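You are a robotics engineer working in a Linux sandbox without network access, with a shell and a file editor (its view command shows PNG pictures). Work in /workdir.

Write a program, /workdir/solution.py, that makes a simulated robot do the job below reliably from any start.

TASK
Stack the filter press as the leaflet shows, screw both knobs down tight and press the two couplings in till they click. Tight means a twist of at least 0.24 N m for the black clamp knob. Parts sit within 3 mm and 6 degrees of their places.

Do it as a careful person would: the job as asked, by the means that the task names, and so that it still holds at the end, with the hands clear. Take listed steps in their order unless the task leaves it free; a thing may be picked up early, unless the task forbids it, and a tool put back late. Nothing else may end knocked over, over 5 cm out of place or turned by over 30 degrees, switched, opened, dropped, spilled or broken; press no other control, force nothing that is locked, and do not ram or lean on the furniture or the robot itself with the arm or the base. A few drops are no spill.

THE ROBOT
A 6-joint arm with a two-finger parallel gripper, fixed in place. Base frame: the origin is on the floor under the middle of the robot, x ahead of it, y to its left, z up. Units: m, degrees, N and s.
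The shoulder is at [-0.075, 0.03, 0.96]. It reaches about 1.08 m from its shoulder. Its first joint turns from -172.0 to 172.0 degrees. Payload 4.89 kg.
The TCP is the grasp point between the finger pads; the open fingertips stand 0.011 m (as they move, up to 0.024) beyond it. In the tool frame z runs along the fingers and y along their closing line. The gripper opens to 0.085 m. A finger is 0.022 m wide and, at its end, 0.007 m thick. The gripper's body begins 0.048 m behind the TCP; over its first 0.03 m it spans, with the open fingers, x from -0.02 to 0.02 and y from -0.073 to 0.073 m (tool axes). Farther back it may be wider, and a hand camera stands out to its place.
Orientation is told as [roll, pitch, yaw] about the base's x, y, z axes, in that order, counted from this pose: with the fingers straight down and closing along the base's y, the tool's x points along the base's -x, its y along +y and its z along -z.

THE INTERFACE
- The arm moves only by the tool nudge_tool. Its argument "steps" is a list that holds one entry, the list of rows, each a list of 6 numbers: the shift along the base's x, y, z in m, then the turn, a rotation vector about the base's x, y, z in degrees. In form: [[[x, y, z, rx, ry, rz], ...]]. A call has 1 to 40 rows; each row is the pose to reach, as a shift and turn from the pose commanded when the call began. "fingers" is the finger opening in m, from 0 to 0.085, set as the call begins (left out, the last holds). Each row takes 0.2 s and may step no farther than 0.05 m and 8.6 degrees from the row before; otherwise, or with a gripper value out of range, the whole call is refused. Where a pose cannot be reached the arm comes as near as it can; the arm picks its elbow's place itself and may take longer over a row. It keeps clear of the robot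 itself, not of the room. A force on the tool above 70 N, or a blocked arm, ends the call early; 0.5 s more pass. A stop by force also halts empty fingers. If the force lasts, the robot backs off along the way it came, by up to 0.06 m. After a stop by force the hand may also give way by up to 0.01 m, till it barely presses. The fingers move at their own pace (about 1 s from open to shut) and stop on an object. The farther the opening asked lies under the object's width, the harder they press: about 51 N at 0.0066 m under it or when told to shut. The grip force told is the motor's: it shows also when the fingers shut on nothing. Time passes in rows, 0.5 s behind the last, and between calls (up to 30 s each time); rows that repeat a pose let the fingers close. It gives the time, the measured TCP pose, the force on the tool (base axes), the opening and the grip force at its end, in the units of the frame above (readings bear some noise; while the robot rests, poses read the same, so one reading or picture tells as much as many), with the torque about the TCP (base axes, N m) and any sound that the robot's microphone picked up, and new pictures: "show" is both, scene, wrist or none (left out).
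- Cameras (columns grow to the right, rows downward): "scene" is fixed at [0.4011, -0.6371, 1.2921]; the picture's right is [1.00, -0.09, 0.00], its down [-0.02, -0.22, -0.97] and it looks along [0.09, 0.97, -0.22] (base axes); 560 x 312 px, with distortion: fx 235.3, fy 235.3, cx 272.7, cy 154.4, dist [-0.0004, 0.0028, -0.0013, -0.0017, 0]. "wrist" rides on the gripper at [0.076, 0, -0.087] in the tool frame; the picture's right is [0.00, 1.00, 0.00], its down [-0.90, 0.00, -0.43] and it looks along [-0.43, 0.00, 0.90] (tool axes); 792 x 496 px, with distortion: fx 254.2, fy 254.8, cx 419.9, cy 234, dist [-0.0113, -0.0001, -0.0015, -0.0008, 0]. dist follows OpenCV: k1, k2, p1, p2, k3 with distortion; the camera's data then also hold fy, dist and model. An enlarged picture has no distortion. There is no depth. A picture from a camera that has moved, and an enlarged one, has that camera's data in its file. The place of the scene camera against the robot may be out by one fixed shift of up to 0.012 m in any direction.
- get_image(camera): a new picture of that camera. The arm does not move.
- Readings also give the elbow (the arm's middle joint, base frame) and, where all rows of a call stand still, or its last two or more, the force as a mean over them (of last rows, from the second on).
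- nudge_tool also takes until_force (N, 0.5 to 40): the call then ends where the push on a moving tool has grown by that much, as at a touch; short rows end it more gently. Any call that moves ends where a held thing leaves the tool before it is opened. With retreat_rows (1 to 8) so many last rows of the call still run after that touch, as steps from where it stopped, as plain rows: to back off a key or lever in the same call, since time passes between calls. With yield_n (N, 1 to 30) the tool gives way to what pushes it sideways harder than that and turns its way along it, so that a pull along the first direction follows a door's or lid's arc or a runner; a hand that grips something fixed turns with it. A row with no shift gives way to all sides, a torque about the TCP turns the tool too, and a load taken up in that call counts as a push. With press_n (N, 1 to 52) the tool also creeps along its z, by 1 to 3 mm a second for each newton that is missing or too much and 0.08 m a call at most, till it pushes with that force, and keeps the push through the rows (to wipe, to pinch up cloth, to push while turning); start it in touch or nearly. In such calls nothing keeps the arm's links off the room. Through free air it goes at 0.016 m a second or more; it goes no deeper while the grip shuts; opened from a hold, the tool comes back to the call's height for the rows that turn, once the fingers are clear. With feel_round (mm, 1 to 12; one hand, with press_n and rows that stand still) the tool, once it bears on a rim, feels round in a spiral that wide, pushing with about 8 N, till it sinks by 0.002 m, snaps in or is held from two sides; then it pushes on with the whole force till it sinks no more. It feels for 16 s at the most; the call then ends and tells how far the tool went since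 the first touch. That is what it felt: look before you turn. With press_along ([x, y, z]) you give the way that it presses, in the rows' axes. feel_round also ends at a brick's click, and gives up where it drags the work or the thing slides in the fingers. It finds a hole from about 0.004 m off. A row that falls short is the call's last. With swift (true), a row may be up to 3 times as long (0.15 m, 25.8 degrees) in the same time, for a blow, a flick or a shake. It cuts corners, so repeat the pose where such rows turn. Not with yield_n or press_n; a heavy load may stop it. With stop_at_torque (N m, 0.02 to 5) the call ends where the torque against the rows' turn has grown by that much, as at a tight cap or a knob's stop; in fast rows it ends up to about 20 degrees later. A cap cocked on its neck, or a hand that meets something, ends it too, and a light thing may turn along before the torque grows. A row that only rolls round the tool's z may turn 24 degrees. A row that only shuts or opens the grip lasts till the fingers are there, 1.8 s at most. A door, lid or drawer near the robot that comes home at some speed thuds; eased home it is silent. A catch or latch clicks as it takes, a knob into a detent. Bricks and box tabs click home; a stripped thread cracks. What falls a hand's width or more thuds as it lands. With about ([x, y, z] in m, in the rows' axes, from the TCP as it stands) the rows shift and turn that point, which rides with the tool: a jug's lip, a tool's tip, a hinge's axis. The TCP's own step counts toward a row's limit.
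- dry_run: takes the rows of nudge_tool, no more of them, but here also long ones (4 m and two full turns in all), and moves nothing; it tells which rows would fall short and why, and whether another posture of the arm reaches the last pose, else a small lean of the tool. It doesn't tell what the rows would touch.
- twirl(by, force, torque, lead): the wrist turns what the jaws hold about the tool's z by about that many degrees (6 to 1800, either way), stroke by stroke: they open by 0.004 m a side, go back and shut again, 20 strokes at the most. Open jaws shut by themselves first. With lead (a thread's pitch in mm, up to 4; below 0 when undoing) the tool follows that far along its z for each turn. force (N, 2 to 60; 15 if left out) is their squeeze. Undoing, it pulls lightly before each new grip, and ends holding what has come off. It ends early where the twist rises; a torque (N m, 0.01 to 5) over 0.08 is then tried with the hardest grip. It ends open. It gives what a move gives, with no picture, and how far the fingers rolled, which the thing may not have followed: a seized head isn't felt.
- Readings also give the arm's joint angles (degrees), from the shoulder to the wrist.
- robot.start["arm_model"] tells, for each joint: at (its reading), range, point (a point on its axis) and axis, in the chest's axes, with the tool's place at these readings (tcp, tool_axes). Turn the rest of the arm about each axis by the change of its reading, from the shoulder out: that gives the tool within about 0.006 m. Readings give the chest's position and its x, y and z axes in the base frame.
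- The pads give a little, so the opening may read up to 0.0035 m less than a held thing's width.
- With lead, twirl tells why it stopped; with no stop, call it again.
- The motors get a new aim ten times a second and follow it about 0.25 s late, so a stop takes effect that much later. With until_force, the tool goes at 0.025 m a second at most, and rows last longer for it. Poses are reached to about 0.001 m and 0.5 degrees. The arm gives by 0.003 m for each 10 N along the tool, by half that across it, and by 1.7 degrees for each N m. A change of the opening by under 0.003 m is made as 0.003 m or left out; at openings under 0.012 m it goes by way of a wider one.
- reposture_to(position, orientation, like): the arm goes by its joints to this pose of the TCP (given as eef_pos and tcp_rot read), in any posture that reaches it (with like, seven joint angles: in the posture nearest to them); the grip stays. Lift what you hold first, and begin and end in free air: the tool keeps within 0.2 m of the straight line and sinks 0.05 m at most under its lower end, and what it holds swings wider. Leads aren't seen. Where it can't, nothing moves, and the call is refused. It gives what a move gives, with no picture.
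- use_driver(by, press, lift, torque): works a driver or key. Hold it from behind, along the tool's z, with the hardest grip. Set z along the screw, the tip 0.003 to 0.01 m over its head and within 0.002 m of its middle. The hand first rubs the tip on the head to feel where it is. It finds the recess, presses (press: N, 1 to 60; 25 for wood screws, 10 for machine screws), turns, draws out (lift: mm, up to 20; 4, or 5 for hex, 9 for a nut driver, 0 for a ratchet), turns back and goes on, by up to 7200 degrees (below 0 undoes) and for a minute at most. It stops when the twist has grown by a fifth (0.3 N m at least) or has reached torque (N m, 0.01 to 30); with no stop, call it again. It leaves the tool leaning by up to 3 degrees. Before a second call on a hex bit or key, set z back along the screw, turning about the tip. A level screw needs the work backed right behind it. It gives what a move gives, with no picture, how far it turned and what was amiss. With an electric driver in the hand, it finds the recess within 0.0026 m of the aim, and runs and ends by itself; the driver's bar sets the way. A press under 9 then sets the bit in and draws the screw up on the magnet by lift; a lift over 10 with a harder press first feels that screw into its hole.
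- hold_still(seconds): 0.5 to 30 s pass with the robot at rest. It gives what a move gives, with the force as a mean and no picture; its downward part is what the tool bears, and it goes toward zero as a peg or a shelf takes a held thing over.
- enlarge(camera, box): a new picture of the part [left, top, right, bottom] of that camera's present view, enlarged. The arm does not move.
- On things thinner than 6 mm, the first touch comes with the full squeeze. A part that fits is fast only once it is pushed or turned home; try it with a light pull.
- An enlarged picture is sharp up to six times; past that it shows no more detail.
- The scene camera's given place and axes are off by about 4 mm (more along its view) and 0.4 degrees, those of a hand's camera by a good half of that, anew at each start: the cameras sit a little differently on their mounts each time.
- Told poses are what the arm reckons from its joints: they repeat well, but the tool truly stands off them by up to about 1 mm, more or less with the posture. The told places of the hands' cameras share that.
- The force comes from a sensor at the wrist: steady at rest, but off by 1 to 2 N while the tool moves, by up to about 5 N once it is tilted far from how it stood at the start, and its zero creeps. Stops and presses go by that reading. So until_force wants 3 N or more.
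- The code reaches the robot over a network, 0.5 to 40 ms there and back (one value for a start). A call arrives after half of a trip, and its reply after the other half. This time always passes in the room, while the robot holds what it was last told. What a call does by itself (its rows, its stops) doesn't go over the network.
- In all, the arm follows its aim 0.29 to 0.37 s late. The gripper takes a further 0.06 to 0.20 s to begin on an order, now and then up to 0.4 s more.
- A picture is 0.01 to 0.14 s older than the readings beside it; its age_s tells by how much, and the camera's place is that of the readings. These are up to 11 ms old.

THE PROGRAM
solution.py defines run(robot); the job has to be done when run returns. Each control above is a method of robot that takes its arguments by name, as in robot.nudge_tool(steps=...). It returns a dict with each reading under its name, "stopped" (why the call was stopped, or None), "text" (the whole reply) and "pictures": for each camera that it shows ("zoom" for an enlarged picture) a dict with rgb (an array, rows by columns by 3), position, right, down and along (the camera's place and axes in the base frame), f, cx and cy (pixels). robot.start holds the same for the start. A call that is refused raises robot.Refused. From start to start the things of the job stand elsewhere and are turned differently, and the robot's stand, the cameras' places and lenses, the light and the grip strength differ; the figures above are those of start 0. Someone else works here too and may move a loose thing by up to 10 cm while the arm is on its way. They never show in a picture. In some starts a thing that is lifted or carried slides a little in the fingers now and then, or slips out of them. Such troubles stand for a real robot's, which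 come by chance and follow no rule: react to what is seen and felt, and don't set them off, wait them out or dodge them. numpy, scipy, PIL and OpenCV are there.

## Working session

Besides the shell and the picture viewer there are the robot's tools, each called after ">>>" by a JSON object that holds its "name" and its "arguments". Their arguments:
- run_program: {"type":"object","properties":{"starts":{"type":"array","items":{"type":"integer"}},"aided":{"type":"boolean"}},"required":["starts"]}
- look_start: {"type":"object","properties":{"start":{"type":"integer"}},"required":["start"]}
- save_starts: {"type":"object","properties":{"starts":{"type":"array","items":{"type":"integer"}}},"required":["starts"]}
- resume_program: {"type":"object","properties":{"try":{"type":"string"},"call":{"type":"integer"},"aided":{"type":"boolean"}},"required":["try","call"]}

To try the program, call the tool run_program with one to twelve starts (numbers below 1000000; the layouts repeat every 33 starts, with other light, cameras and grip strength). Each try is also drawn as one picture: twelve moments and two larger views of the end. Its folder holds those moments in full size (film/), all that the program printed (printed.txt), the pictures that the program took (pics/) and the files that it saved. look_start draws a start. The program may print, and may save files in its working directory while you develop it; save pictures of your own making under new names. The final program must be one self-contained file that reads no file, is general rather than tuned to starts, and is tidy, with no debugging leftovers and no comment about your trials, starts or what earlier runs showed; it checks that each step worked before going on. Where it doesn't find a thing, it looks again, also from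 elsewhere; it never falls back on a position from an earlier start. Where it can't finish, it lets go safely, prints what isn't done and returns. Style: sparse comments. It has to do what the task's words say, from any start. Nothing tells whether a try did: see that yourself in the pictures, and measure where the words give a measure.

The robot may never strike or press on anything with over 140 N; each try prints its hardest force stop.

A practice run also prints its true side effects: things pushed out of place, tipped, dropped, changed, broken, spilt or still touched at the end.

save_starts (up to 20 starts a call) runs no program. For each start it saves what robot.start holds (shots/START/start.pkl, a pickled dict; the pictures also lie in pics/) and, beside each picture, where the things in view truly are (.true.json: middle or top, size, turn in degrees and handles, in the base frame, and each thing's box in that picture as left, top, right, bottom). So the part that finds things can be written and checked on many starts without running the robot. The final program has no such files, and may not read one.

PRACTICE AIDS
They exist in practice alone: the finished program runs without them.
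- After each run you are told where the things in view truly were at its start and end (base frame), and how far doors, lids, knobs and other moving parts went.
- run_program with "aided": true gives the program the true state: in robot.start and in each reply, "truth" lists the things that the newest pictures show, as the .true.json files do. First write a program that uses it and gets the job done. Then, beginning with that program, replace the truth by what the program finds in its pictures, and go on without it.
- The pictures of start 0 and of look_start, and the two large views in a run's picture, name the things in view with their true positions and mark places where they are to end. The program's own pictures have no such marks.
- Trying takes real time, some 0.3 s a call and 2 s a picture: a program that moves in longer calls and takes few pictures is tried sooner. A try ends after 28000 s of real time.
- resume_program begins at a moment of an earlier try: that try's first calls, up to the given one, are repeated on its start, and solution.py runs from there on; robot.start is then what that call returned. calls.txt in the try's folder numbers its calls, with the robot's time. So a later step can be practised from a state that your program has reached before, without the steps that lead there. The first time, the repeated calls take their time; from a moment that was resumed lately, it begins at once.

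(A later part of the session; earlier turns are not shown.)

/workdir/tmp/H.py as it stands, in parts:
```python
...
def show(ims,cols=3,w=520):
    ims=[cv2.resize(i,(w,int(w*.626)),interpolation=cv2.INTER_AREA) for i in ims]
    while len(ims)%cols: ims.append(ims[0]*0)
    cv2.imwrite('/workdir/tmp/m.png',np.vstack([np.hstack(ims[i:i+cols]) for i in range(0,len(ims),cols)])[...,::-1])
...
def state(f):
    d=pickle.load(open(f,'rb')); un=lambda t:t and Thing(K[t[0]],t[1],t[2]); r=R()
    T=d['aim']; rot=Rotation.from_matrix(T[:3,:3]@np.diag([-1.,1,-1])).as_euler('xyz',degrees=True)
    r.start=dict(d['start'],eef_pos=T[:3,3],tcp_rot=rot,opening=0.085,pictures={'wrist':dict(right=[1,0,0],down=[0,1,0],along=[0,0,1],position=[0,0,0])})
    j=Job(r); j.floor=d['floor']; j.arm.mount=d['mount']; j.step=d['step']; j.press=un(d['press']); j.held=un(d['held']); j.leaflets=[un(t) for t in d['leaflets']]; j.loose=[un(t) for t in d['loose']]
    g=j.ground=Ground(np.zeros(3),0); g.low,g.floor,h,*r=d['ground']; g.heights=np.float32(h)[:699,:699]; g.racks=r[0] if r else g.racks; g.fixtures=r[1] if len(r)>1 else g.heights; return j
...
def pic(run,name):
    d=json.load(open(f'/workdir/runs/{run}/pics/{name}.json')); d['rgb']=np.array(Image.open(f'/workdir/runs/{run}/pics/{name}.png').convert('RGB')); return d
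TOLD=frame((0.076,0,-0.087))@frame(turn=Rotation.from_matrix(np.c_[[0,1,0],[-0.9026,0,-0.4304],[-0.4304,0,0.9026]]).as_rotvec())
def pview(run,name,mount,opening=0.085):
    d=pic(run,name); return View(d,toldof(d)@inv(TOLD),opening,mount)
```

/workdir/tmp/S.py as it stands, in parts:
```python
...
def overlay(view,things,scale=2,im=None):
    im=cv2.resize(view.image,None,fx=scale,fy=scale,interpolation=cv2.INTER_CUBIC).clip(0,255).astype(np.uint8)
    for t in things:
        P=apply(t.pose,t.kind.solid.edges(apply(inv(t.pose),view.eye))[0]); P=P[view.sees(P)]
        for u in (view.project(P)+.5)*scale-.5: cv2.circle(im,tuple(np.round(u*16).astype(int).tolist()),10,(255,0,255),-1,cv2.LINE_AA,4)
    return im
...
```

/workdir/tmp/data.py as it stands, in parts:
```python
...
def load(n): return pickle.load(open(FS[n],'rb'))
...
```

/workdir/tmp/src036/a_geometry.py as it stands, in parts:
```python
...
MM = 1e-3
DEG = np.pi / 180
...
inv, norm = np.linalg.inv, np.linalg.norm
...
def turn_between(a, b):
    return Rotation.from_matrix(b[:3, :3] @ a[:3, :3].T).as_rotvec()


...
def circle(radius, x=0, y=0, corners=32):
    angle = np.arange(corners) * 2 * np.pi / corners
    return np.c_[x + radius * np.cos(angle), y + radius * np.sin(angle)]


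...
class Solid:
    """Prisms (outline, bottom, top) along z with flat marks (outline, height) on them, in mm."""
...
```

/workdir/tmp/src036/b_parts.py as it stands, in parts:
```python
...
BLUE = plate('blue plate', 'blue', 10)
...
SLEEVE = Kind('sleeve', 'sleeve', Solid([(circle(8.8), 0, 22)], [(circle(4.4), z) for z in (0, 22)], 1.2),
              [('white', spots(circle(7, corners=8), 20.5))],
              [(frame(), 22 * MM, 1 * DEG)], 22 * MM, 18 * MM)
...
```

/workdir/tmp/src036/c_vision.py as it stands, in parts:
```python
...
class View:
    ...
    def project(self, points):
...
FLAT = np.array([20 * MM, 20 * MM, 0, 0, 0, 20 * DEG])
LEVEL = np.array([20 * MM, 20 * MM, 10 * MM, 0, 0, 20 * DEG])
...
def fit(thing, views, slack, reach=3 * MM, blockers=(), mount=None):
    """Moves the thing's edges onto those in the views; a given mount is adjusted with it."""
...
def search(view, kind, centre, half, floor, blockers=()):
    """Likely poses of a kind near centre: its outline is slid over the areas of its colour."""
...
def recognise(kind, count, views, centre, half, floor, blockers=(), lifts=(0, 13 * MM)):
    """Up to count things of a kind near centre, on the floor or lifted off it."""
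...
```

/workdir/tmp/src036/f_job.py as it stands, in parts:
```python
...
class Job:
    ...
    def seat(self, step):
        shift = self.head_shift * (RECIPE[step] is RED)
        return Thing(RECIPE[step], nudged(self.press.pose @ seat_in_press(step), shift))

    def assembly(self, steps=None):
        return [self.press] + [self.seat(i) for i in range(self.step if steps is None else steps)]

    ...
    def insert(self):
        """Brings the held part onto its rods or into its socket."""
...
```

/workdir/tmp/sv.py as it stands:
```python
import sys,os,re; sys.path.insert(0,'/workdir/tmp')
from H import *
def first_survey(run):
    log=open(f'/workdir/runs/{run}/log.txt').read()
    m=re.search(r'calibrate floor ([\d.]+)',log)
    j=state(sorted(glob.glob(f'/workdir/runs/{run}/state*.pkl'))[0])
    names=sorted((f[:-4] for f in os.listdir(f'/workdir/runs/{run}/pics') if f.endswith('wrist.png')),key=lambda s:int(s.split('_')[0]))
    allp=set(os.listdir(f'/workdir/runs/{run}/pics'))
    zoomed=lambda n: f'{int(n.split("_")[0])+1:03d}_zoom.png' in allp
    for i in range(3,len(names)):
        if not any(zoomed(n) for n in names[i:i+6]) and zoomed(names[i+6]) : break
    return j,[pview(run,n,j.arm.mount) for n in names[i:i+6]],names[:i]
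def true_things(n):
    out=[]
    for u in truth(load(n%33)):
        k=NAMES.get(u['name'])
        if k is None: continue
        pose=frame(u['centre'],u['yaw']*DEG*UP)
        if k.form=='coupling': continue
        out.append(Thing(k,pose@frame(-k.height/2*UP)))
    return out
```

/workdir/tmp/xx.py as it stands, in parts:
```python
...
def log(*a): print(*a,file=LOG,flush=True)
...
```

```bash
cd /workdir; ls runs/036_start27/pics | awk -F_ '$1>540 && $1<570' | grep png; grep -n "s10" runs/036_start27/log.txt | head -20; ls runs/036_start27/state*; diff <(grep -n "SLEEVE = " -A3 tmp/src035b/b_parts.py) <(grep -n "SLEEVE = " -A3 src/b_parts.py); grep -n "sight" -B1 -A12 tmp/src035b/f_job.py | sed -n 1,5p; diff tmp/src035b/c_vision.py src/c_vision.py | head -40
```

```text
543_wrist.png
545_wrist.png
547_wrist.png
549_wrist.png
551_wrist.png
553_wrist.png
556_wrist.png
557_zoom.png
559_wrist.png
560_zoom.png
562_wrist.png
563_zoom.png
566_wrist.png
567_zoom.png
568_wrist.png
569_zoom.png
124:#368 t548 s10 lower short 0.0 F=[-1.  -0.1  0.1] d=[-0.37 -0.37 -0.05] r=[ 0.29  0.13 -0.27]
125:#372 t552 s10 measure_held sleeve q0.61 d=[ 0.   -0.52 -0.49] r=[-0.17 -1.29 -0.02] err [-0.23  0.1   0.32]
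126:#372 t552 s10 pick_up sleeve direct=True opening=0.0166 F=16.6 lean=0 askew=0
130:#390 t582 s10 survey cpu 13 leaflets [1.0] loose 6/6 sle0.88 sle0.79 kno0.83 kno0.71 gre0.75 red0.67
133:#397 t606 s10 lower short 0.0 F=[-1.  -1.2 -0.5] d=[ 0.03 -0.87 -0.35] r=[0.09 0.05 0.32]
134:#401 t610 s10 measure_held sleeve q0.63 d=[ 0.   -0.83 -0.6 ] r=[ 0.01 -0.64 -0.03] err [ 0.05 -0.01  0.03]
135:#401 t610 s10 pick_up sleeve direct=True opening=0.0176 F=23.0 lean=0 askew=0
136:#405 t616 s10 measure_held sleeve q0.83 d=[ 0.   -0.04 -0.08] r=[-0.08 -0.48 -0.11] err [-0.93  0.44 -0.18]
137:#408 t621 s10 lower short 0.0 F=[-1.3 -0.9 -0.6] d=[ 0.36 -0.61 -0.72] r=[ 0.21  0.18 -0.11]
138:#408 t621 s10 insert 
140:#416 t628 s10 sight q0.88 off [ 0.01 -1.27  2.92] err [ 0.1  -1.73  3.46] seat err [ 0.08 -0.46  0.53]
142:#422 t631 s10 sight q0.89 off [ 0.12 -1.2   3.01] err [ 0.21 -1.48  3.55] seat err [ 0.1  -0.28  0.53]
144:#428 t634 s10 sight q0.90 off [ 0.06 -1.21  2.93] err [ 0.2  -1.44  3.47] seat err [ 0.15 -0.23  0.53]
147:#443 t659 s10 survey cpu 14 leaflets [1.0] loose 5/6 sle0.83 kno0.83 kno0.80 gre0.69 red0.71
150:#449 t680 s10 sight q0.88 off [ 0.03 -1.28  3.2 ] err [-0.08 -1.6   3.73] seat err [-0.11 -0.32  0.53]
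152:#455 t683 s10 sight q0.91 off [ 0.   -1.33  3.19] err [ 0.1  -1.68  3.72] seat err [ 0.1  -0.35  0.53]
154:#461 t686 s10 sight q0.89 off [ 0.02 -1.31  3.17] err [ 0.1  -1.68  3.71] seat err [ 0.08 -0.37  0.53]
157:#476 t710 s10 survey cpu 12 leaflets [0.99] loose 5/6 sle0.81 kno0.77 kno0.74 gre0.72 red0.74
160:#482 t728 s10 sight q0.88 off [ 0.03 -1.29  3.05] err [-0.03 -1.71  3.59] seat err [-0.06 -0.41  0.53]
162:#488 t731 s10 sight q0.90 off [ 0.02 -1.26  3.05] err [-0.03 -1.71  3.59] seat err [-0.05 -0.46  0.53]
runs/036_start27/state0061.pkl
runs/036_start27/state0087.pkl
runs/036_start27/state0113.pkl
runs/036_start27/state0139.pkl
runs/036_start27/state0165.pkl
runs/036_start27/state0191.pkl
runs/036_start27/state0219.pkl
runs/036_start27/state0263.pkl
runs/036_start27/state0290.pkl
runs/036_start27/state0335.pkl
runs/036_start27/state0361.pkl
runs/036_start27/state0374.pkl
runs/036_start27/state0390.pkl
runs/036_start27/state0428.pkl
runs/036_start27/state0461.pkl
runs/036_start27/state0494.pkl
runs/036_start27/state0536.pkl
runs/036_start27/state0569.pkl
runs/036_start27/state0602.pkl
runs/036_start27/state0623.pkl
runs/036_start27/state0664.pkl
runs/036_start27/state0697.pkl
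runs/036_start27/state0721.pkl
1,4c1,4
< 79:SLEEVE = Kind('sleeve', 'sleeve', Solid([(circle(9), 0, 22)], [(circle(5.5), z) for z in (0, 22)], 1.2),
< 80-              [('white', spots(circle(7, corners=8), 20.5))],
< 81-              [(frame(), 22 * MM, 1 * DEG)], 22 * MM, 18 * MM)
< 82-KNOB = Kind('knob', 'knob',
---
> 82:SLEEVE = Kind('sleeve', 'sleeve', Solid([(circle(8.8), 0, 22)], [(circle(4.4), z) for z in (0, 22)], 1.2),
> 83-              [('white', spots(circle(7, corners=8), 20.5))],
> 84-              [(frame(), 22 * MM, 1 * DEG)], 22 * MM, 18 * MM)
> 85-KNOB = Kind('knob', 'knob',
77-                return view
78:        raise Trouble('the press is not in sight')
79-
80-    def views_round(self, plate):
81-        towards = bearing(self.arm.hub - plate.middle)
155a156,157
>     if thing.kind is KNOB and thing.askew > 20 * DEG:
>         return True    # its brass boss may cover the black
247c249
< def tumble(guess, views, floor, known):
---
> def tumble(guess, views, floor, known, margin):
249c251
<     kind = guess.kind
---
>     kind, fits = guess.kind, []
252c254,262
<     fits = sorted((fit(guess.turned(turn), views, FREE, 8 * MM, known) for turn in turns), key=QUALITY)
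---
>     for _ in range(1 + 2 * (kind in (SLEEVE, KNOB))):
>         if kind in (SLEEVE, KNOB):
>             middle = np.mean([thing.middle for thing in fits[-4:] or [guess]], 0)
>             guess = Thing(kind, frame(middle - kind.height / 2 * UP))
>         starts = [guess.turned(turn) for turn in turns]
>         starts = [start.carried(frame(max(0, floor - start.cloud[:, 2].min()) * UP)) for start in starts]
>         fits = sorted(fits + [fit(start, views, FREE, 8 * MM, known) for start in starts], key=QUALITY)
>         if fits[-1].quality < 0.4 or fits[-1].quality > 0.7:
>             break
254d263
<     least = kind.match + (0.16 if kind is KNOB else 0.1)
256c265
<                 if thing.quality > least and thing.cloud[:, 2].min() > floor - 4 * MM
---
>                 if thing.quality > kind.match + margin and thing.cloud[:, 2].min() > floor - 4 * MM
261,271c270,294
< def rummage(kind, views, centre, floor, known):
<     """The best match for a part that lies tilted, overturned or on top of something, or None."""
<     guesses, found = [], []
<     for view, lift in product(views, np.arange(0, 0.17, 0.012)):
<         half = 0.55 if lift < 0.03 else 0.14
<         if kind in (SLEEVE, KNOB):
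<             areas = patches(view, kind, centre, half, floor + lift + kind.width / 2, known)
<             guesses += [Thing(kind, frame(area.mean(0) - kind.height / 2 * UP), 1.0) for area in areas]
<         else:
<             guesses += search(view, kind, centre, half, floor + lift, known)
```

```bash
cd /workdir; export OMP_NUM_THREADS=1; cat > tmp/t44.py <<'E'
import sys; sys.path.insert(0,'/workdir/tmp')
from Y import *
run='036_start27'
j=state(f'/workdir/runs/{run}/state0428.pkl')
ims=[]
for name in ('560_zoom','563_zoom','569_zoom'):
    pass
import os
print([f for f in sorted(os.listdir(f'/workdir/runs/{run}/pics'),key=lambda s:int(s.split('_')[0])) if f.endswith('png') and 390<int(f.split('_')[0])<440])
E
python3 tmp/t44.py; grep -h "measure_held sleeve" runs/035_start*/log.txt | head -12; grep -h "measure_held sleeve" runs/036_start*/log.txt | head -12;grep -h "measure sleeve" runs/035_start*/log.txt | head -12; grep -h "measure sleeve" runs/036_start*/log.txt | head -12; sed -n 405,420p runs/036_start27/calls.txt | cut -c1-200
```

```text
['396_wrist.png', '397_zoom.png', '398_wrist.png', '399_zoom.png', '403_wrist.png', '404_zoom.png', '410_wrist.png', '411_zoom.png', '420_wrist.png', '422_wrist.png', '424_wrist.png', '426_wrist.png', '428_wrist.png', '430_wrist.png', '434_wrist.png', '435_zoom.png']
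#480 t850 s10 measure_held sleeve q0.69 d=[0.   0.26 0.58] r=[-0.15  2.17  0.15] err [ 0.59 -0.33 -1.35]
#484 t857 s10 measure_held sleeve q0.79 d=[ 0.   -0.03 -0.24] r=[ 0.31 -0.33  0.07] err [ 0.31  0.03 -0.35]
#506 t887 s11 measure_held sleeve q0.70 d=[ 0.    0.27 -0.01] r=[ 0.27  1.64 -0.  ] err [-0.7  -0.05 -0.05]
#509 t891 s11 measure_held sleeve q0.73 d=[ 0.   -0.09  0.37] r=[-0.15  0.72  0.02] err [ 0.26  0.25 -1.07]
#523 t911 s11 measure_held sleeve q0.75 d=[0.   0.37 0.36] r=[ 0.01  1.4  -0.12] err [-0.19 -0.57 -0.72]
#527 t920 s11 measure_held sleeve q0.78 d=[ 0.   -0.03  0.32] r=[-0.04  0.41 -0.07] err [ 0.49  0.63 -0.63]
#681 t1364 s10 measure_held sleeve q0.81 d=[ 0.    0.24 -0.17] r=[0.02 1.45 0.01] err [ 0.    0.5  -0.04]
#684 t1368 s10 measure_held sleeve q0.89 d=[ 0.   -0.01 -0.  ] r=[-0.27  0.02  0.19] err [ 0.31  0.06 -0.73]
#698 t1387 s10 measure_held sleeve q0.83 d=[0.   0.25 0.22] r=[-0.21  1.62  0.01] err [ 0.31  0.42 -0.92]
#774 t1574 s10 measure_held sleeve q0.58 d=[0. 0. 0.] r=[0. 0. 0.] err [2.05 1.04 2.92]
#808 t1664 s10 measure_held sleeve q0.65 d=[ 0.   -0.01 -0.21] r=[ 0.09  1.81 -0.03] err [-0.33 -0.41 -0.6 ]
#812 t1672 s10 measure_held sleeve q0.74 d=[ 0.   -0.03  0.3 ] r=[ 0.33  0.59 -0.03] err [ 0.04  0.37 -0.18]
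#400 t672 s10 measure_held sleeve q0.80 d=[ 0.    0.25 -0.65] r=[-0.01 -1.29 -0.23] err [-0.22  0.03  0.96]
#404 t680 s10 measure_held sleeve q0.79 d=[ 0.    0.04 -0.03] r=[ 0.15 -0.04 -0.2 ] err [-0.04  0.38  0.7 ]
#453 t753 s10 measure_held sleeve q0.81 d=[ 0.    0.22 -0.9 ] r=[-0.03 -1.45 -0.02] err [-0.2   0.28  0.6 ]
#457 t760 s10 measure_held sleeve q0.75 d=[ 0.    0.08 -0.08] r=[ 0.05 -0.04  0.  ] err [-0.18  0.54  0.91]
#380 t601 s10 measure_held sleeve q0.63 d=[ 0.   -0.31 -0.25] r=[-0.27  1.73 -0.06] err [-0.24  0.25 -0.41]
#425 t705 s10 measure_held sleeve q0.73 d=[ 0.   -0.04 -0.62] r=[-0.17 -1.34 -0.  ] err [-0.82  0.37  0.05]
#429 t712 s10 measure_held sleeve q0.80 d=[ 0.   -0.17  0.02] r=[-0.01  0.14  0.09] err [-1.16 -0.26  0.15]
#548 t965 s10 measure_held sleeve q0.62 d=[ 0.    0.32 -0.52] r=[-0.07  1.76  0.  ] err [-0.27  0.06  0.59]
#387 t630 s10 measure_held sleeve q0.74 d=[ 0.    0.32 -0.58] r=[-0.01 -1.27 -0.1 ] err [-1.01 -0.26  0.5 ]
#417 t694 s10 measure_held sleeve q0.72 d=[ 0.    0.3  -0.26] r=[-0.1  -1.23 -0.1 ] err [-0.61 -0.06  0.58]
#421 t702 s10 measure_held sleeve q0.84 d=[ 0.    0.   -0.03] r=[ 0.01 -0.12 -0.12] err [-0.32 -0.64 -0.1 ]
#490 t832 s11 measure_held sleeve q0.81 d=[ 0.   -0.14 -0.12] r=[-0.28  0.39 -0.31] err [-0.23 -0.21 -0.07]
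#473   measure sleeve q0.93 d=[ 0.1  -0.25  0.  ] r=[0.   0.   4.14] err [ 0.09  0.01 -0.36]
#499   measure sleeve q0.98 d=[-0.04  0.14  0.  ] r=[ 0.    0.   -1.68] err [ 0.22 -0.28 -0.36]
#516   measure sleeve q0.93 d=[-0.84 -0.03  0.  ] r=[-0.   -0.   -2.58] err [-0.42 -0.22 -0.36]
#674   measure sleeve q0.96 d=[ 1.02 -0.11  0.  ] r=[ 0.    0.   -2.09] err [-0.23 -0.04 -0.4 ]
#691   measure sleeve q0.93 d=[-0.07 -0.04  0.  ] r=[-0.   -0.   -0.91] err [-0.31  0.52 -0.4 ]
#749   measure sleeve q0.58 d=[-0.47  1.21  0.  ] r=[-0.   -0.    3.49] err [0.84 1.1  3.31]
#781   measure sleeve NONE
#801   measure sleeve q0.93 d=[-0.19  0.22  0.  ] r=[ 0.    0.   -1.26] err [-0.37 -0.18 -0.4 ]
#827   measure sleeve q0.85 d=[ 1.02 -0.02  0.  ] r=[0.   0.   3.42] err [-0.26 -0.2  -0.4 ]
#844   measure sleeve q0.93 d=[-1.05  0.44  0.  ] r=[-0.    0.    1.01] err [-0.29  0.01 -0.4 ]
#874   measure sleeve q0.93 d=[-0.35 -0.1   0.  ] r=[0.   0.   0.72] err [-0.65 -0.18 -0.4 ]
#363   measure sleeve q0.93 d=[ 0.73 -1.02  0.  ] r=[0.   0.   5.76] err [-0.8   0.44 -0.28]
#393   measure sleeve q0.78 d=[-1.23 -0.11  0.  ] r=[ 0.    0.   14.41] err [ 0.11 -0.08 -0.09]
#446   measure sleeve q0.74 d=[0.08 0.04 0.  ] r=[  0.     0.   -22.35] err [ 0.17  0.3  -0.09]
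#373   measure sleeve q0.67 d=[-0.35 -0.43  0.  ] r=[0.   0.   4.08] err [-0.33  0.64 -0.46]
#418   measure sleeve q0.68 d=[-0.12 -0.09  0.  ] r=[ 0.    0.   10.97] err [-0.86  0.48 -0.46]
#541   measure sleeve q0.77 d=[-0.2  -0.32  0.  ] r=[ 0.    0.   10.64] err [-0.24 -0.16 -0.12]
#380   measure sleeve q0.79 d=[-0.22 -0.31  0.  ] r=[ 0.    0.   -7.59] err [-0.2   0.09 -0.18]
#410   measure sleeve q0.83 d=[-0.09 -0.19  0.  ] r=[  0.     0.   -10.39] err [-0.44  0.6  -0.18]
#436   measure sleeve q0.58 d=[-0.08 -0.59  0.  ] r=[ 0.    0.   12.72] err [-0.11 -0.71 -0.18]
#483   measure sleeve q0.81 d=[-0.13  0.32  0.  ] r=[-0.    0.    9.99] err [-0.03 -0.05 -0.18]
#500   measure sleeve q0.78 d=[-0.81 -0.55  0.  ] r=[ -0.     0.   -10.52] err [-0.38 -0.08 -0.18]
#540   measure sleeve NONE
#365   measure sleeve q0.78 d=[ 0.95 -0.34  0.  ] r=[ 0.    0.   -4.77] err [-0.23  0.47 -0.47]
405 616.1 s enlarge
406 617.6 s nudge_tool
407 618.7 s nudge_tool
408 620.9 s nudge_tool
409 622.8 s nudge_tool
410 624.0 s nudge_tool
411 625.7 s nudge_tool
412 628.0 s nudge_tool
413 628.0 s get_image
414 628.0 s enlarge
415 628.1 s get_image
416 628.1 s enlarge
417 629.5 s nudge_tool
418 630.9 s nudge_tool
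419 630.9 s get_image
420 631.0 s enlarge
```

```bash
cd /workdir; export OMP_NUM_THREADS=1; cat > tmp/t44.py <<'E'
import sys; sys.path.insert(0,'/workdir/tmp')
from Y import *
run='036_start27'
j=state(f'/workdir/runs/{run}/state0428.pkl')
print([f for f in sorted(os.listdir(f'/workdir/runs/{run}/pics'),key=lambda s:int(s.split('_')[0])) if f.endswith('zoom.png') and 300<int(f.split('_')[0])<480])
ims=[pic(run,n)['rgb'] for n in ('397_zoom','399_zoom','404_zoom','411_zoom','435_zoom','557_zoom')]
show(ims,2,700)
E
python3 tmp/t44.py
```

```text
['301_zoom.png', '308_zoom.png', '312_zoom.png', '323_zoom.png', '325_zoom.png', '330_zoom.png', '338_zoom.png', '341_zoom.png', '348_zoom.png', '355_zoom.png', '361_zoom.png', '370_zoom.png', '372_zoom.png', '376_zoom.png', '384_zoom.png', '388_zoom.png', '397_zoom.png', '399_zoom.png', '404_zoom.png', '411_zoom.png', '435_zoom.png', '442_zoom.png', '446_zoom.png', '455_zoom.png', '457_zoom.png', '462_zoom.png', '464_zoom.png', '468_zoom.png', '470_zoom.png']
```

View /workdir/tmp/m.png

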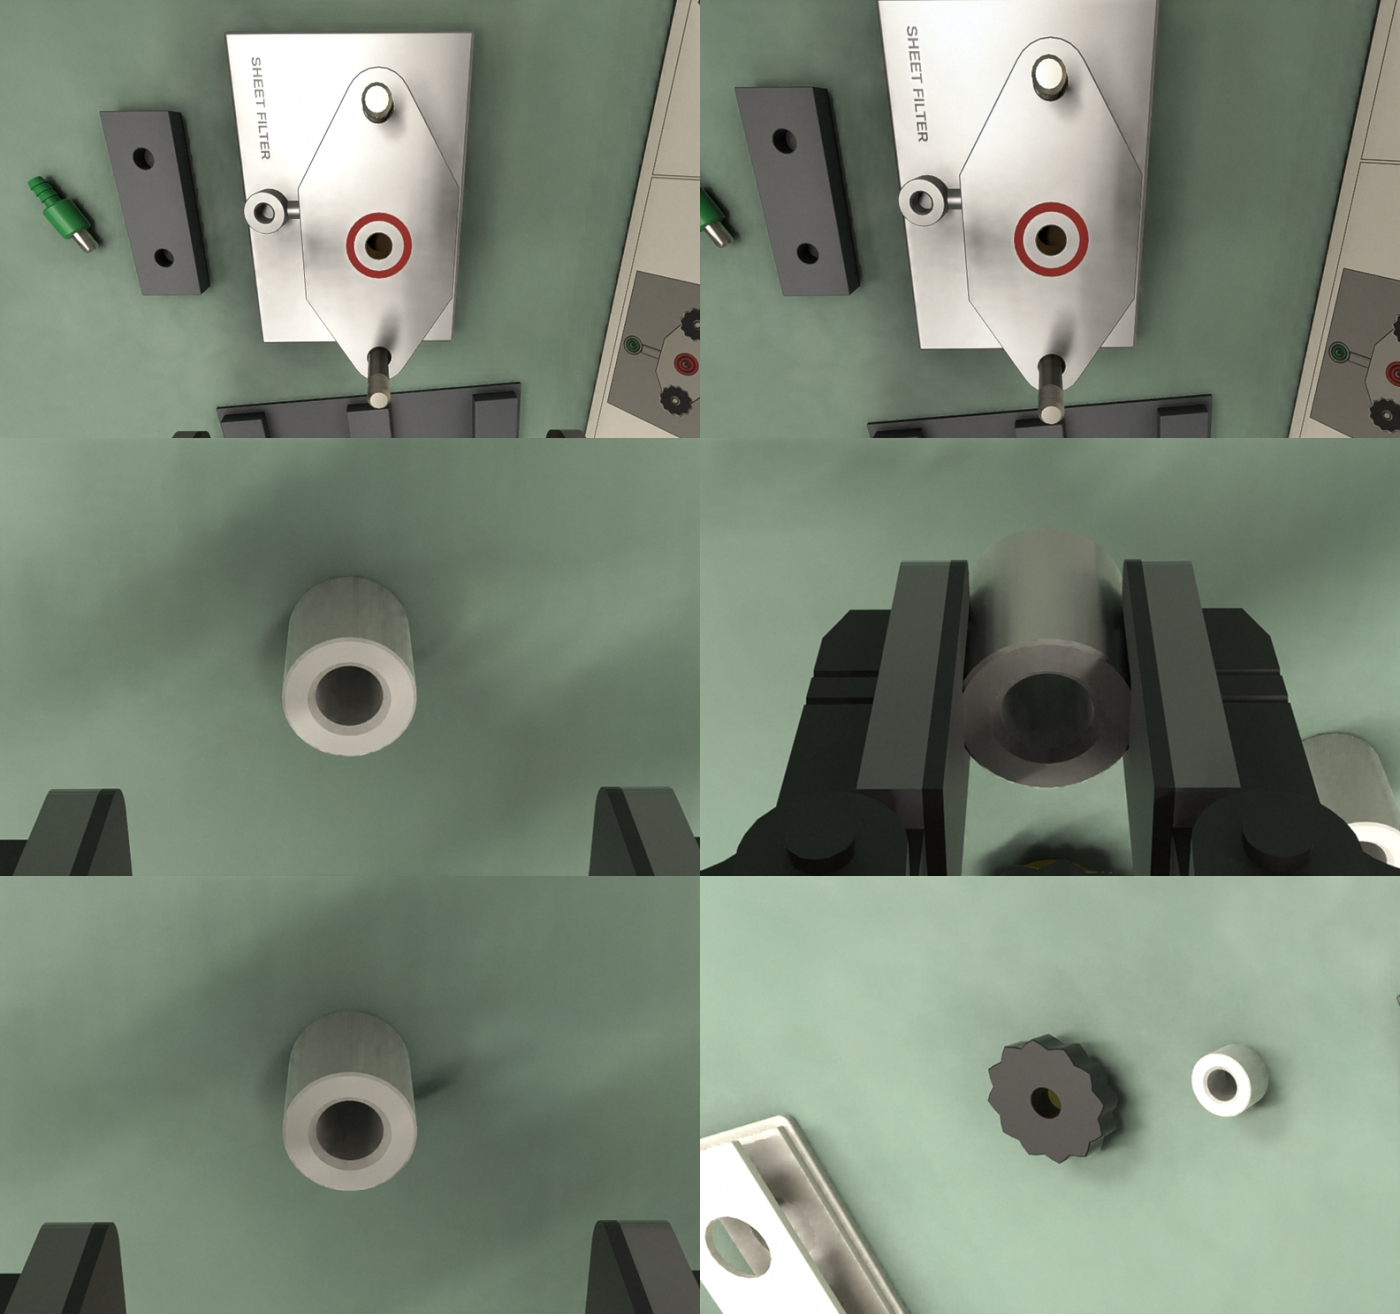

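```bash
cd /workdir; export OMP_NUM_THREADS=1; cat > tmp/t44.py <<'E'
import sys; sys.path.insert(0,'/workdir/tmp')
from Y import *
import SRCx
E
cat > tmp/t44.py <<'E'
import sys; sys.path.insert(0,'/workdir/tmp')
from Y import *
models={'old':Solid([(circle(9),0,22)],[(circle(5.5),z) for z in (0,22)],1.2),
 'cur':Solid([(circle(8.8),0,22)],[(circle(4.4),z) for z in (0,22)],1.2),
 '9/4.6':Solid([(circle(9),0,22)],[(circle(4.6),z) for z in (0,22)],1.2),
 'cham':Solid([(circle(9),0.7,21.3)],[(circle(4.6),z) for z in (0.7,21.3)]+[(circle(5.5),z) for z in (0,22)],1.2),
 'cham2':Solid([(circle(9),0,21.3)],[(circle(4.6),z) for z in (0,21.3)],1.2)}
res={k:[] for k in models}; st={k:[] for k in models}
for run in sorted(os.path.basename(r) for r in glob.glob('/workdir/runs/03[56]_start*')):
    L=open(f'/workdir/runs/{run}/log.txt').read()
    m=re.search(r'--- #(\d+) fit_next 10',L)
    if not m: continue
    j=state(f'/workdir/runs/{run}/state{int(m[1]):04d}.pkl'); seat=j.seat(10); n=0; ns=0
    sl=[t for t in j.loose if t.kind is SLEEVE]
    for f in sorted(os.listdir(f'/workdir/runs/{run}/pics'),key=lambda s:int(s.split('_')[0])):
        if not f.endswith('zoom.json') or int(f.split('_')[0])<int(m[1])*0.6: continue
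        d=json.load(open(f'/workdir/runs/{run}/pics/{f}'))
        if d['f']<1200: continue
        def centred(p):
            l=(p-d['position']); u=d['f']*(l@d['right'])/(l@d['along'])+d['cx']; v=d['f']*(l@d['down'])/(l@d['along'])+d['cy']
            return abs(u-396)<80 and abs(v-248)<80, norm(l)
        c,dist=centred(seat.middle)
        if c and dist>0.14 and n<1:
            v=pview(run,f[:-5],j.arm.mount); out={}
            for k,s in models.items():
                SLEEVE.solid=s; t=fit(seat,[v],LEVEL,3*MM,j.assembly()); out[k]=(t.quality,(t.middle-seat.middle)[2]*1e3)
            if max(q for q,_ in out.values())>0.75:
                n+=1
                for k in out: res[k].append(out[k])
        for t in sl:
            c,dist=centred(t.middle)
            if c and 0.14<dist<0.2 and ns<1:
                v=pview(run,f[:-5],j.arm.mount,0.048); ns+=1
                for k,s in models.items():
                    SLEEVE.solid=s; st[k].append(fit(t,[v],FLAT,5*MM).quality)
np.set_printoptions(precision=2)
for k in models: print(k,'seated q',np.array(res[k])[:,0],'\n   h',np.array(res[k])[:,1].round(1),'\n   standing',np.array(st[k]))
E
python3 tmp/t44.py
```

```text
old seated q [0.93 0.96 0.97 0.94 0.96 0.95 0.95 0.96 0.95 0.92 0.96 0.97 0.95 0.96 0.92 0.94 0.95 0.98 0.9  0.98] 
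   h [ 0.2 -0.1 -0.1 -0.1  0.2  0.3 -0.1 -0.1  0.   0.2 -0.1  0.1  0.2 -0.1  0.1  0.1  0.3 -0.1 -0.1  0.1] 
   standing [0.93 0.94 0.93 0.92 0.96 0.9  0.9  0.93 0.93 0.9  0.91 0.95 0.93 0.9  0.96 0.96 0.95 0.93 0.95 0.96 0.93]
cur seated q [0.79 0.88 0.92 0.91 0.88 0.83 0.93 0.86 0.86 0.8  0.85 0.89 0.82 0.88 0.88 0.86 0.82 0.89 0.82 0.86] 
   h [3.4 3.1 3.2 3.1 3.4 3.7 2.7 3.1 2.9 3.4 2.9 3.1 3.3 3.2 2.8 3.2 3.5 3.2 3.2 3.4] 
   standing [0.67 0.72 0.68 0.75 0.75 0.71 0.7  0.81 0.79 0.72 0.78 0.75 0.74 0.77 0.77 0.82 0.81 0.74 0.71 0.8  0.74]
9/4.6 seated q [0.88 0.94 0.93 0.91 0.91 0.93 0.9  0.94 0.92 0.87 0.93 0.96 0.91 0.95 0.86 0.89 0.89 0.95 0.87 0.92] 
   h [ 0.1 -0.2 -0.1 -0.2  0.1  0.3 -0.2 -0.2 -0.1  0.1 -0.2  0.1  0.1 -0.1  0.  -0.   0.2  0.1  0.2  0.1] 
   standing [0.99 0.83 0.96 0.98 0.93 0.98 0.95 0.95 0.95 0.89 0.96 0.99 0.99 0.9  0.98 0.95 0.98 0.98 0.97 0.95 0.99]
cham seated q [0.87 0.95 0.91 0.91 0.9  0.93 0.91 0.94 0.93 0.88 0.92 0.96 0.89 0.92 0.89 0.89 0.91 0.95 0.91 0.94] 
   h [1.4 1.1 1.2 1.1 1.2 1.5 0.8 1.1 0.9 1.3 0.9 1.1 1.4 1.  1.  1.4 1.4 1.1 1.1 1.4] 
   standing [0.88 0.87 0.93 0.9  0.94 0.86 0.9  0.93 0.92 0.91 0.92 0.92 0.91 0.91 0.93 0.94 0.92 0.92 0.94 0.96 0.88]
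cham2 seated q [0.87 0.96 0.93 0.91 0.91 0.93 0.93 0.94 0.96 0.88 0.93 0.97 0.89 0.93 0.89 0.89 0.89 0.96 0.89 0.93] 
   h [1.  0.7 0.8 0.8 0.9 1.1 0.4 0.6 0.5 0.9 0.4 0.7 1.  0.7 0.6 1.  1.  0.7 0.7 0.9] 
   standing [0.97 0.99 1.   0.98 0.98 0.95 0.98 0.98 1.   0.98 0.98 0.98 0.98 0.97 0.98 1.   0.99 0.98 0.98 1.   0.98]
```

```bash
cd /workdir; export OMP_NUM_THREADS=1; cat > tmp/t45.py <<'E'
import sys; sys.path.insert(0,'/workdir/tmp')
from Y import *
run='036_start29'
names=[f[:-4] for f in sorted(os.listdir(f'/workdir/runs/{run}/pics'),key=lambda s:int(s.split('_')[0])) if f.endswith('png') and int(f.split('_')[0])<56]
print(names)
show([pic(run,n)['rgb'] for n in names if 'zoom' in n or n in('006_wrist','008_wrist')],4,380)
E
python3 tmp/t45.py; cat tmp/C.py | head -40; cat tmp/t43.py
```

```text
['000_scene', '000_wrist', '006_wrist', '008_wrist', '011_wrist', '012_zoom', '014_wrist', '015_zoom', '018_wrist', '019_zoom', '021_wrist', '022_zoom', '025_wrist', '026_zoom', '028_wrist', '029_zoom', '032_wrist', '033_zoom', '035_wrist', '036_zoom', '039_wrist', '040_zoom', '042_wrist', '043_zoom', '046_wrist', '047_zoom', '049_wrist', '050_zoom', '053_wrist', '054_zoom']
from Y import *
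CASES=pickle.load(open('/workdir/tmp/cases.pkl','rb'))
def case(c):
    j=state(c['state']); j.placed=j.held=None; j.step=c['step']
    views=[pview(c['run'],n,j.arm.mount) for n in c['names']]
    it=iter(views); j.look_from=lambda p:next(it); j.can_look_from=lambda p:True
    j.survey(); return j
def truefit(j,u):
    k=NAMES[u['name']]; c=np.array(u['centre']); known=j.assembly()+j.leaflets+[t for t in j.loose if norm(t.middle-c)>0.015]
    g=Thing(k,frame(c-k.height/2*UP))
    return max((fit(fit(g.turned(y*DEG*UP).turned(u['tilt']*DEG*heading(w*45*DEG)),j.views,FREE,4*MM,known),j.views,FREE,2*MM,known) for w in range(8) for y in (0,15)),key=QUALITY),known
def quick(i):
    c=CASES[i]; j=state(c['state']); j.placed=j.held=None; j.step=c['step']; d=pickle.load(open(f'/workdir/tmp/case{i}.pkl','rb')); un=lambda t:Thing(K[t[0]],t[1],t[2])
    j.views=[pview(c['run'],n,j.arm.mount) for n in c['names']]; j.press=un(d['press']); j.loose=[un(t) for t in d['loose']]; j.leaflets=[un(t) for t in d['leaflets']]; j.ground.heights=np.float32(d['heights'])
    return j
from C import *
from sv import first_survey,true_things
for run in sys.argv[1:]:
    j,views,_=first_survey(run); T=true_things(int(run.split('start')[1])); out=[]
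    for k in (KNOB,SLEEVE):
        for t in recognise(k,2,views,j.press.middle,0.55,j.floor,j.assembly()+j.leaflets):
            e=min((t.middle-x.middle for x in T if x.kind is k),key=norm); out.append(f'{k.name[:2]} {t.quality:.2f} {(e*1e3).round(1)}')
    print(run,out,[f'{t.quality:.2f}' for t in j.loose if t.kind in (KNOB,SLEEVE)],flush=True)
```

View /workdir/tmp/m.png

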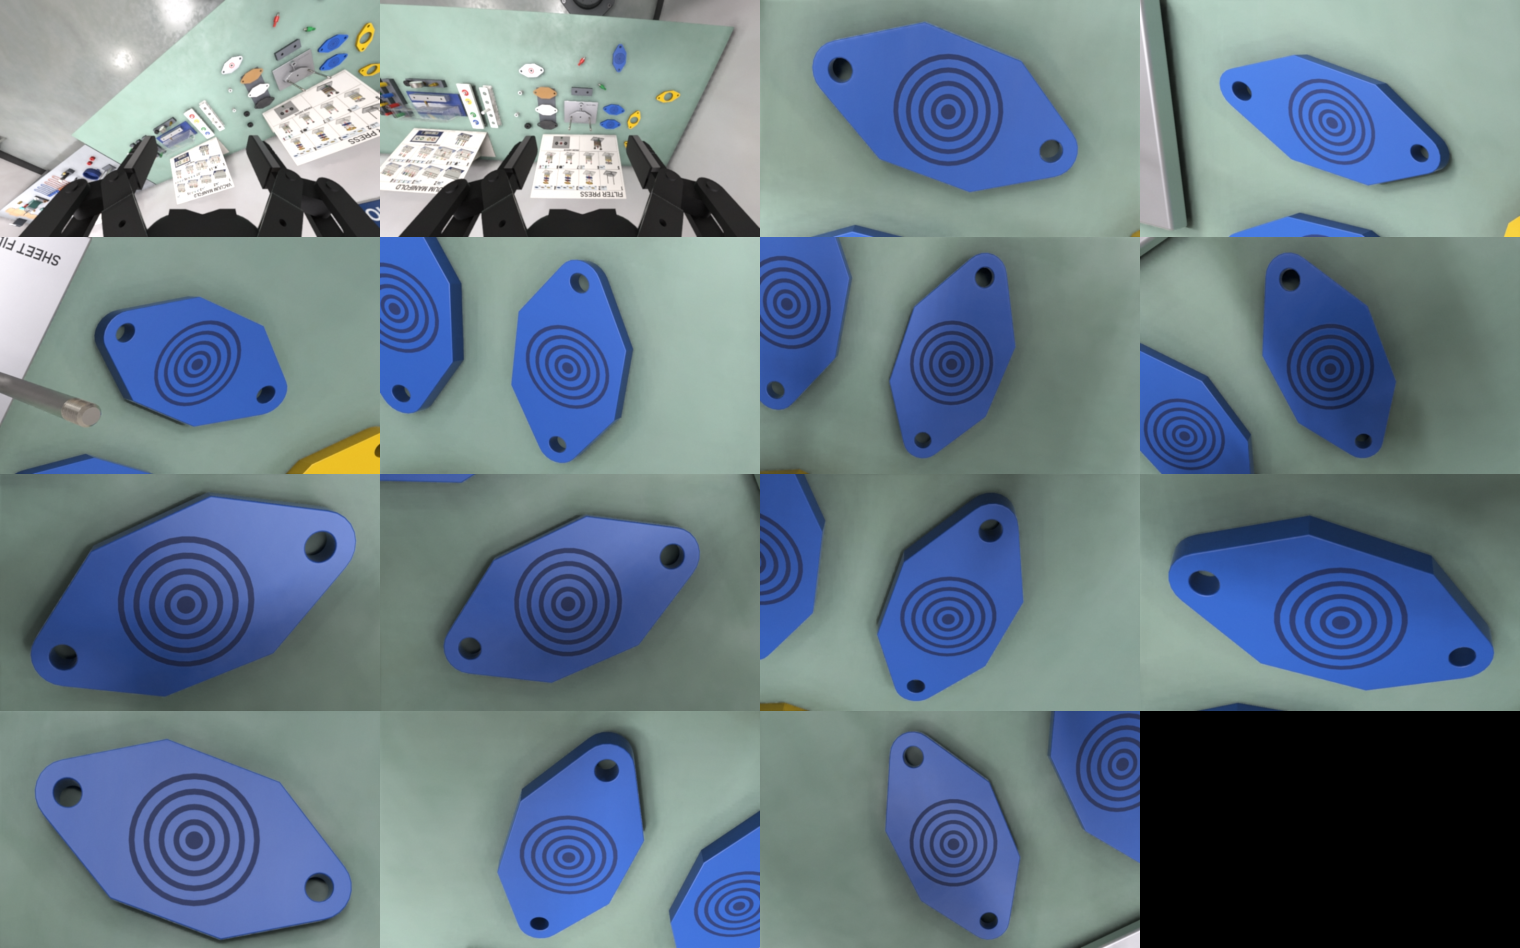

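```bash
cd /workdir; export OMP_NUM_THREADS=1; sed -i 's/Solid(\[(circle(8.8), 0, 22)\], \[(circle(4.4), z)/Solid([(circle(9), 0, 22)], [(circle(4.6), z)/' src/b_parts.py; grep -n "^SLEEVE" src/b_parts.py; cat > tmp/t45.py <<'E'
import sys; sys.path.insert(0,'/workdir/tmp')
from Y import *
run='036_start29'
names=[f[:-4] for f in sorted(os.listdir(f'/workdir/runs/{run}/pics'),key=lambda s:int(s.split('_')[0])) if f.endswith('zoom.png') and int(f.split('_')[0])<56]
mount=TOLD.copy()
v=pview(run,'008_wrist',mount)
pl=recognise(BLUE,3,[v],v.eye*[1,1,0]+[0,0,0.74],0.6,0.74,lifts=(0,))
z=pview(run,names[0],mount)
plate=min(pl,key=lambda t:norm(z.project(t.middle)-z.size/2)); print(plate.middle,plate.quality)
views=[]
for n in names:
    views.append(pview(run,n,mount)); plate=fit(plate,views,LEVEL,10*MM,mount=mount if len(views)>1 else None)
    print(n,f'{plate.quality:.2f}',plate.middle*1e3,(inv(TOLD)@mount)[:3,3]*1e3,turn_between(TOLD,mount)/DEG)
print([round(fit(plate,[v],FLAT*1e-3,1*MM).quality,2) for v in views])
show([overlay(v,[plate],1) for v in views],4,390)
E
python3 tmp/t45.py; python3 -c "
import json
print([ (t['name'],t.get('centre')) for t in json.load(open('/workdir/shots/29/pics/000_scene.true.json')) if 'blue' in t['name']])" 2>&1 | tail -2; grep -h calibrate runs/03[456]*/log.txt | head -5
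```

```text
82:SLEEVE = Kind('sleeve', 'sleeve', Solid([(circle(9), 0, 22)], [(circle(4.6), z) for z in (0, 22)], 1.2),
[0.4084 0.641  0.745 ] 0.8341968911917098
012_zoom 0.94 [407.7324 634.665  751.7068] [0. 0. 0.] [0. 0. 0.]
015_zoom 0.96 [408.3522 633.6627 751.3388] [ 0.0916 -0.0356  0.2812] [ 0.2318  0.1352 -0.1016]
019_zoom 0.97 [408.0288 633.377  750.901 ] [0.0674 0.0706 0.5905] [ 0.209   0.2703 -0.1527]
022_zoom 0.97 [406.5608 634.8887 750.5891] [2.0394 0.5699 1.19  ] [ 0.2029  0.2838 -0.153 ]
026_zoom 0.86 [406.6345 634.7464 750.8259] [1.6783 0.5129 1.063 ] [ 0.168   0.2787 -0.1574]
029_zoom 0.80 [407.3283 634.3451 750.8594] [0.8857 1.6822 1.3998] [ 0.1691  0.4775 -0.1515]
033_zoom 0.76 [407.9123 633.9084 748.9027] [ 0.5022 -0.0933  2.6838] [ 0.213   0.3264 -0.1501]
036_zoom 0.74 [407.6    634.0445 746.4312] [ 0.6868 -1.0357  5.0293] [ 0.1891  0.3562 -0.1522]
040_zoom 0.69 [407.5143 634.1157 743.6   ] [ 0.8723 -2.4611  7.446 ] [ 0.2011  0.3129 -0.1509]
043_zoom 0.70 [407.5781 634.0681 746.0901] [ 0.752  -1.301   5.2811] [ 0.1939  0.3328 -0.1514]
047_zoom 0.71 [407.5724 634.1614 745.4735] [ 0.865  -2.2211  5.5233] [ 0.209   0.2052 -0.1505]
050_zoom 0.69 [407.4442 634.2416 745.3869] [ 1.0426 -2.2706  5.5853] [ 0.2131  0.1988 -0.1508]
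054_zoom 0.70 [407.53   634.2278 745.3523] [ 0.9519 -2.2951  5.5735] [ 0.2154  0.1921 -0.1502]
[np.float64(0.93), np.float64(0.94), np.float64(0.99), np.float64(0.32), np.float64(0.95), np.float64(0.28), np.float64(0.32), np.float64(0.86), np.float64(0.22), np.float64(0.93), np.float64(0.88), np.float64(0.64), np.float64(0.92)]
                                                                                                                            ~^^^^^^^^
TypeError: string indices must be integers, not 'str'
#50 t65 s0 calibrate floor 0.7400 mount [ 74.63   0.76 -87.84]
#50 t66 s0 calibrate floor 0.7400 mount [ 75.54  -0.97 -86.79]
#47 t60 s0 calibrate floor 0.7391 mount [ 75.92   0.57 -87.67]
#50 t66 s0 calibrate floor 0.7397 mount [ 76.62   0.51 -87.44]
#47 t63 s0 calibrate floor 0.7403 mount [ 75.78  -0.38 -86.81]
```

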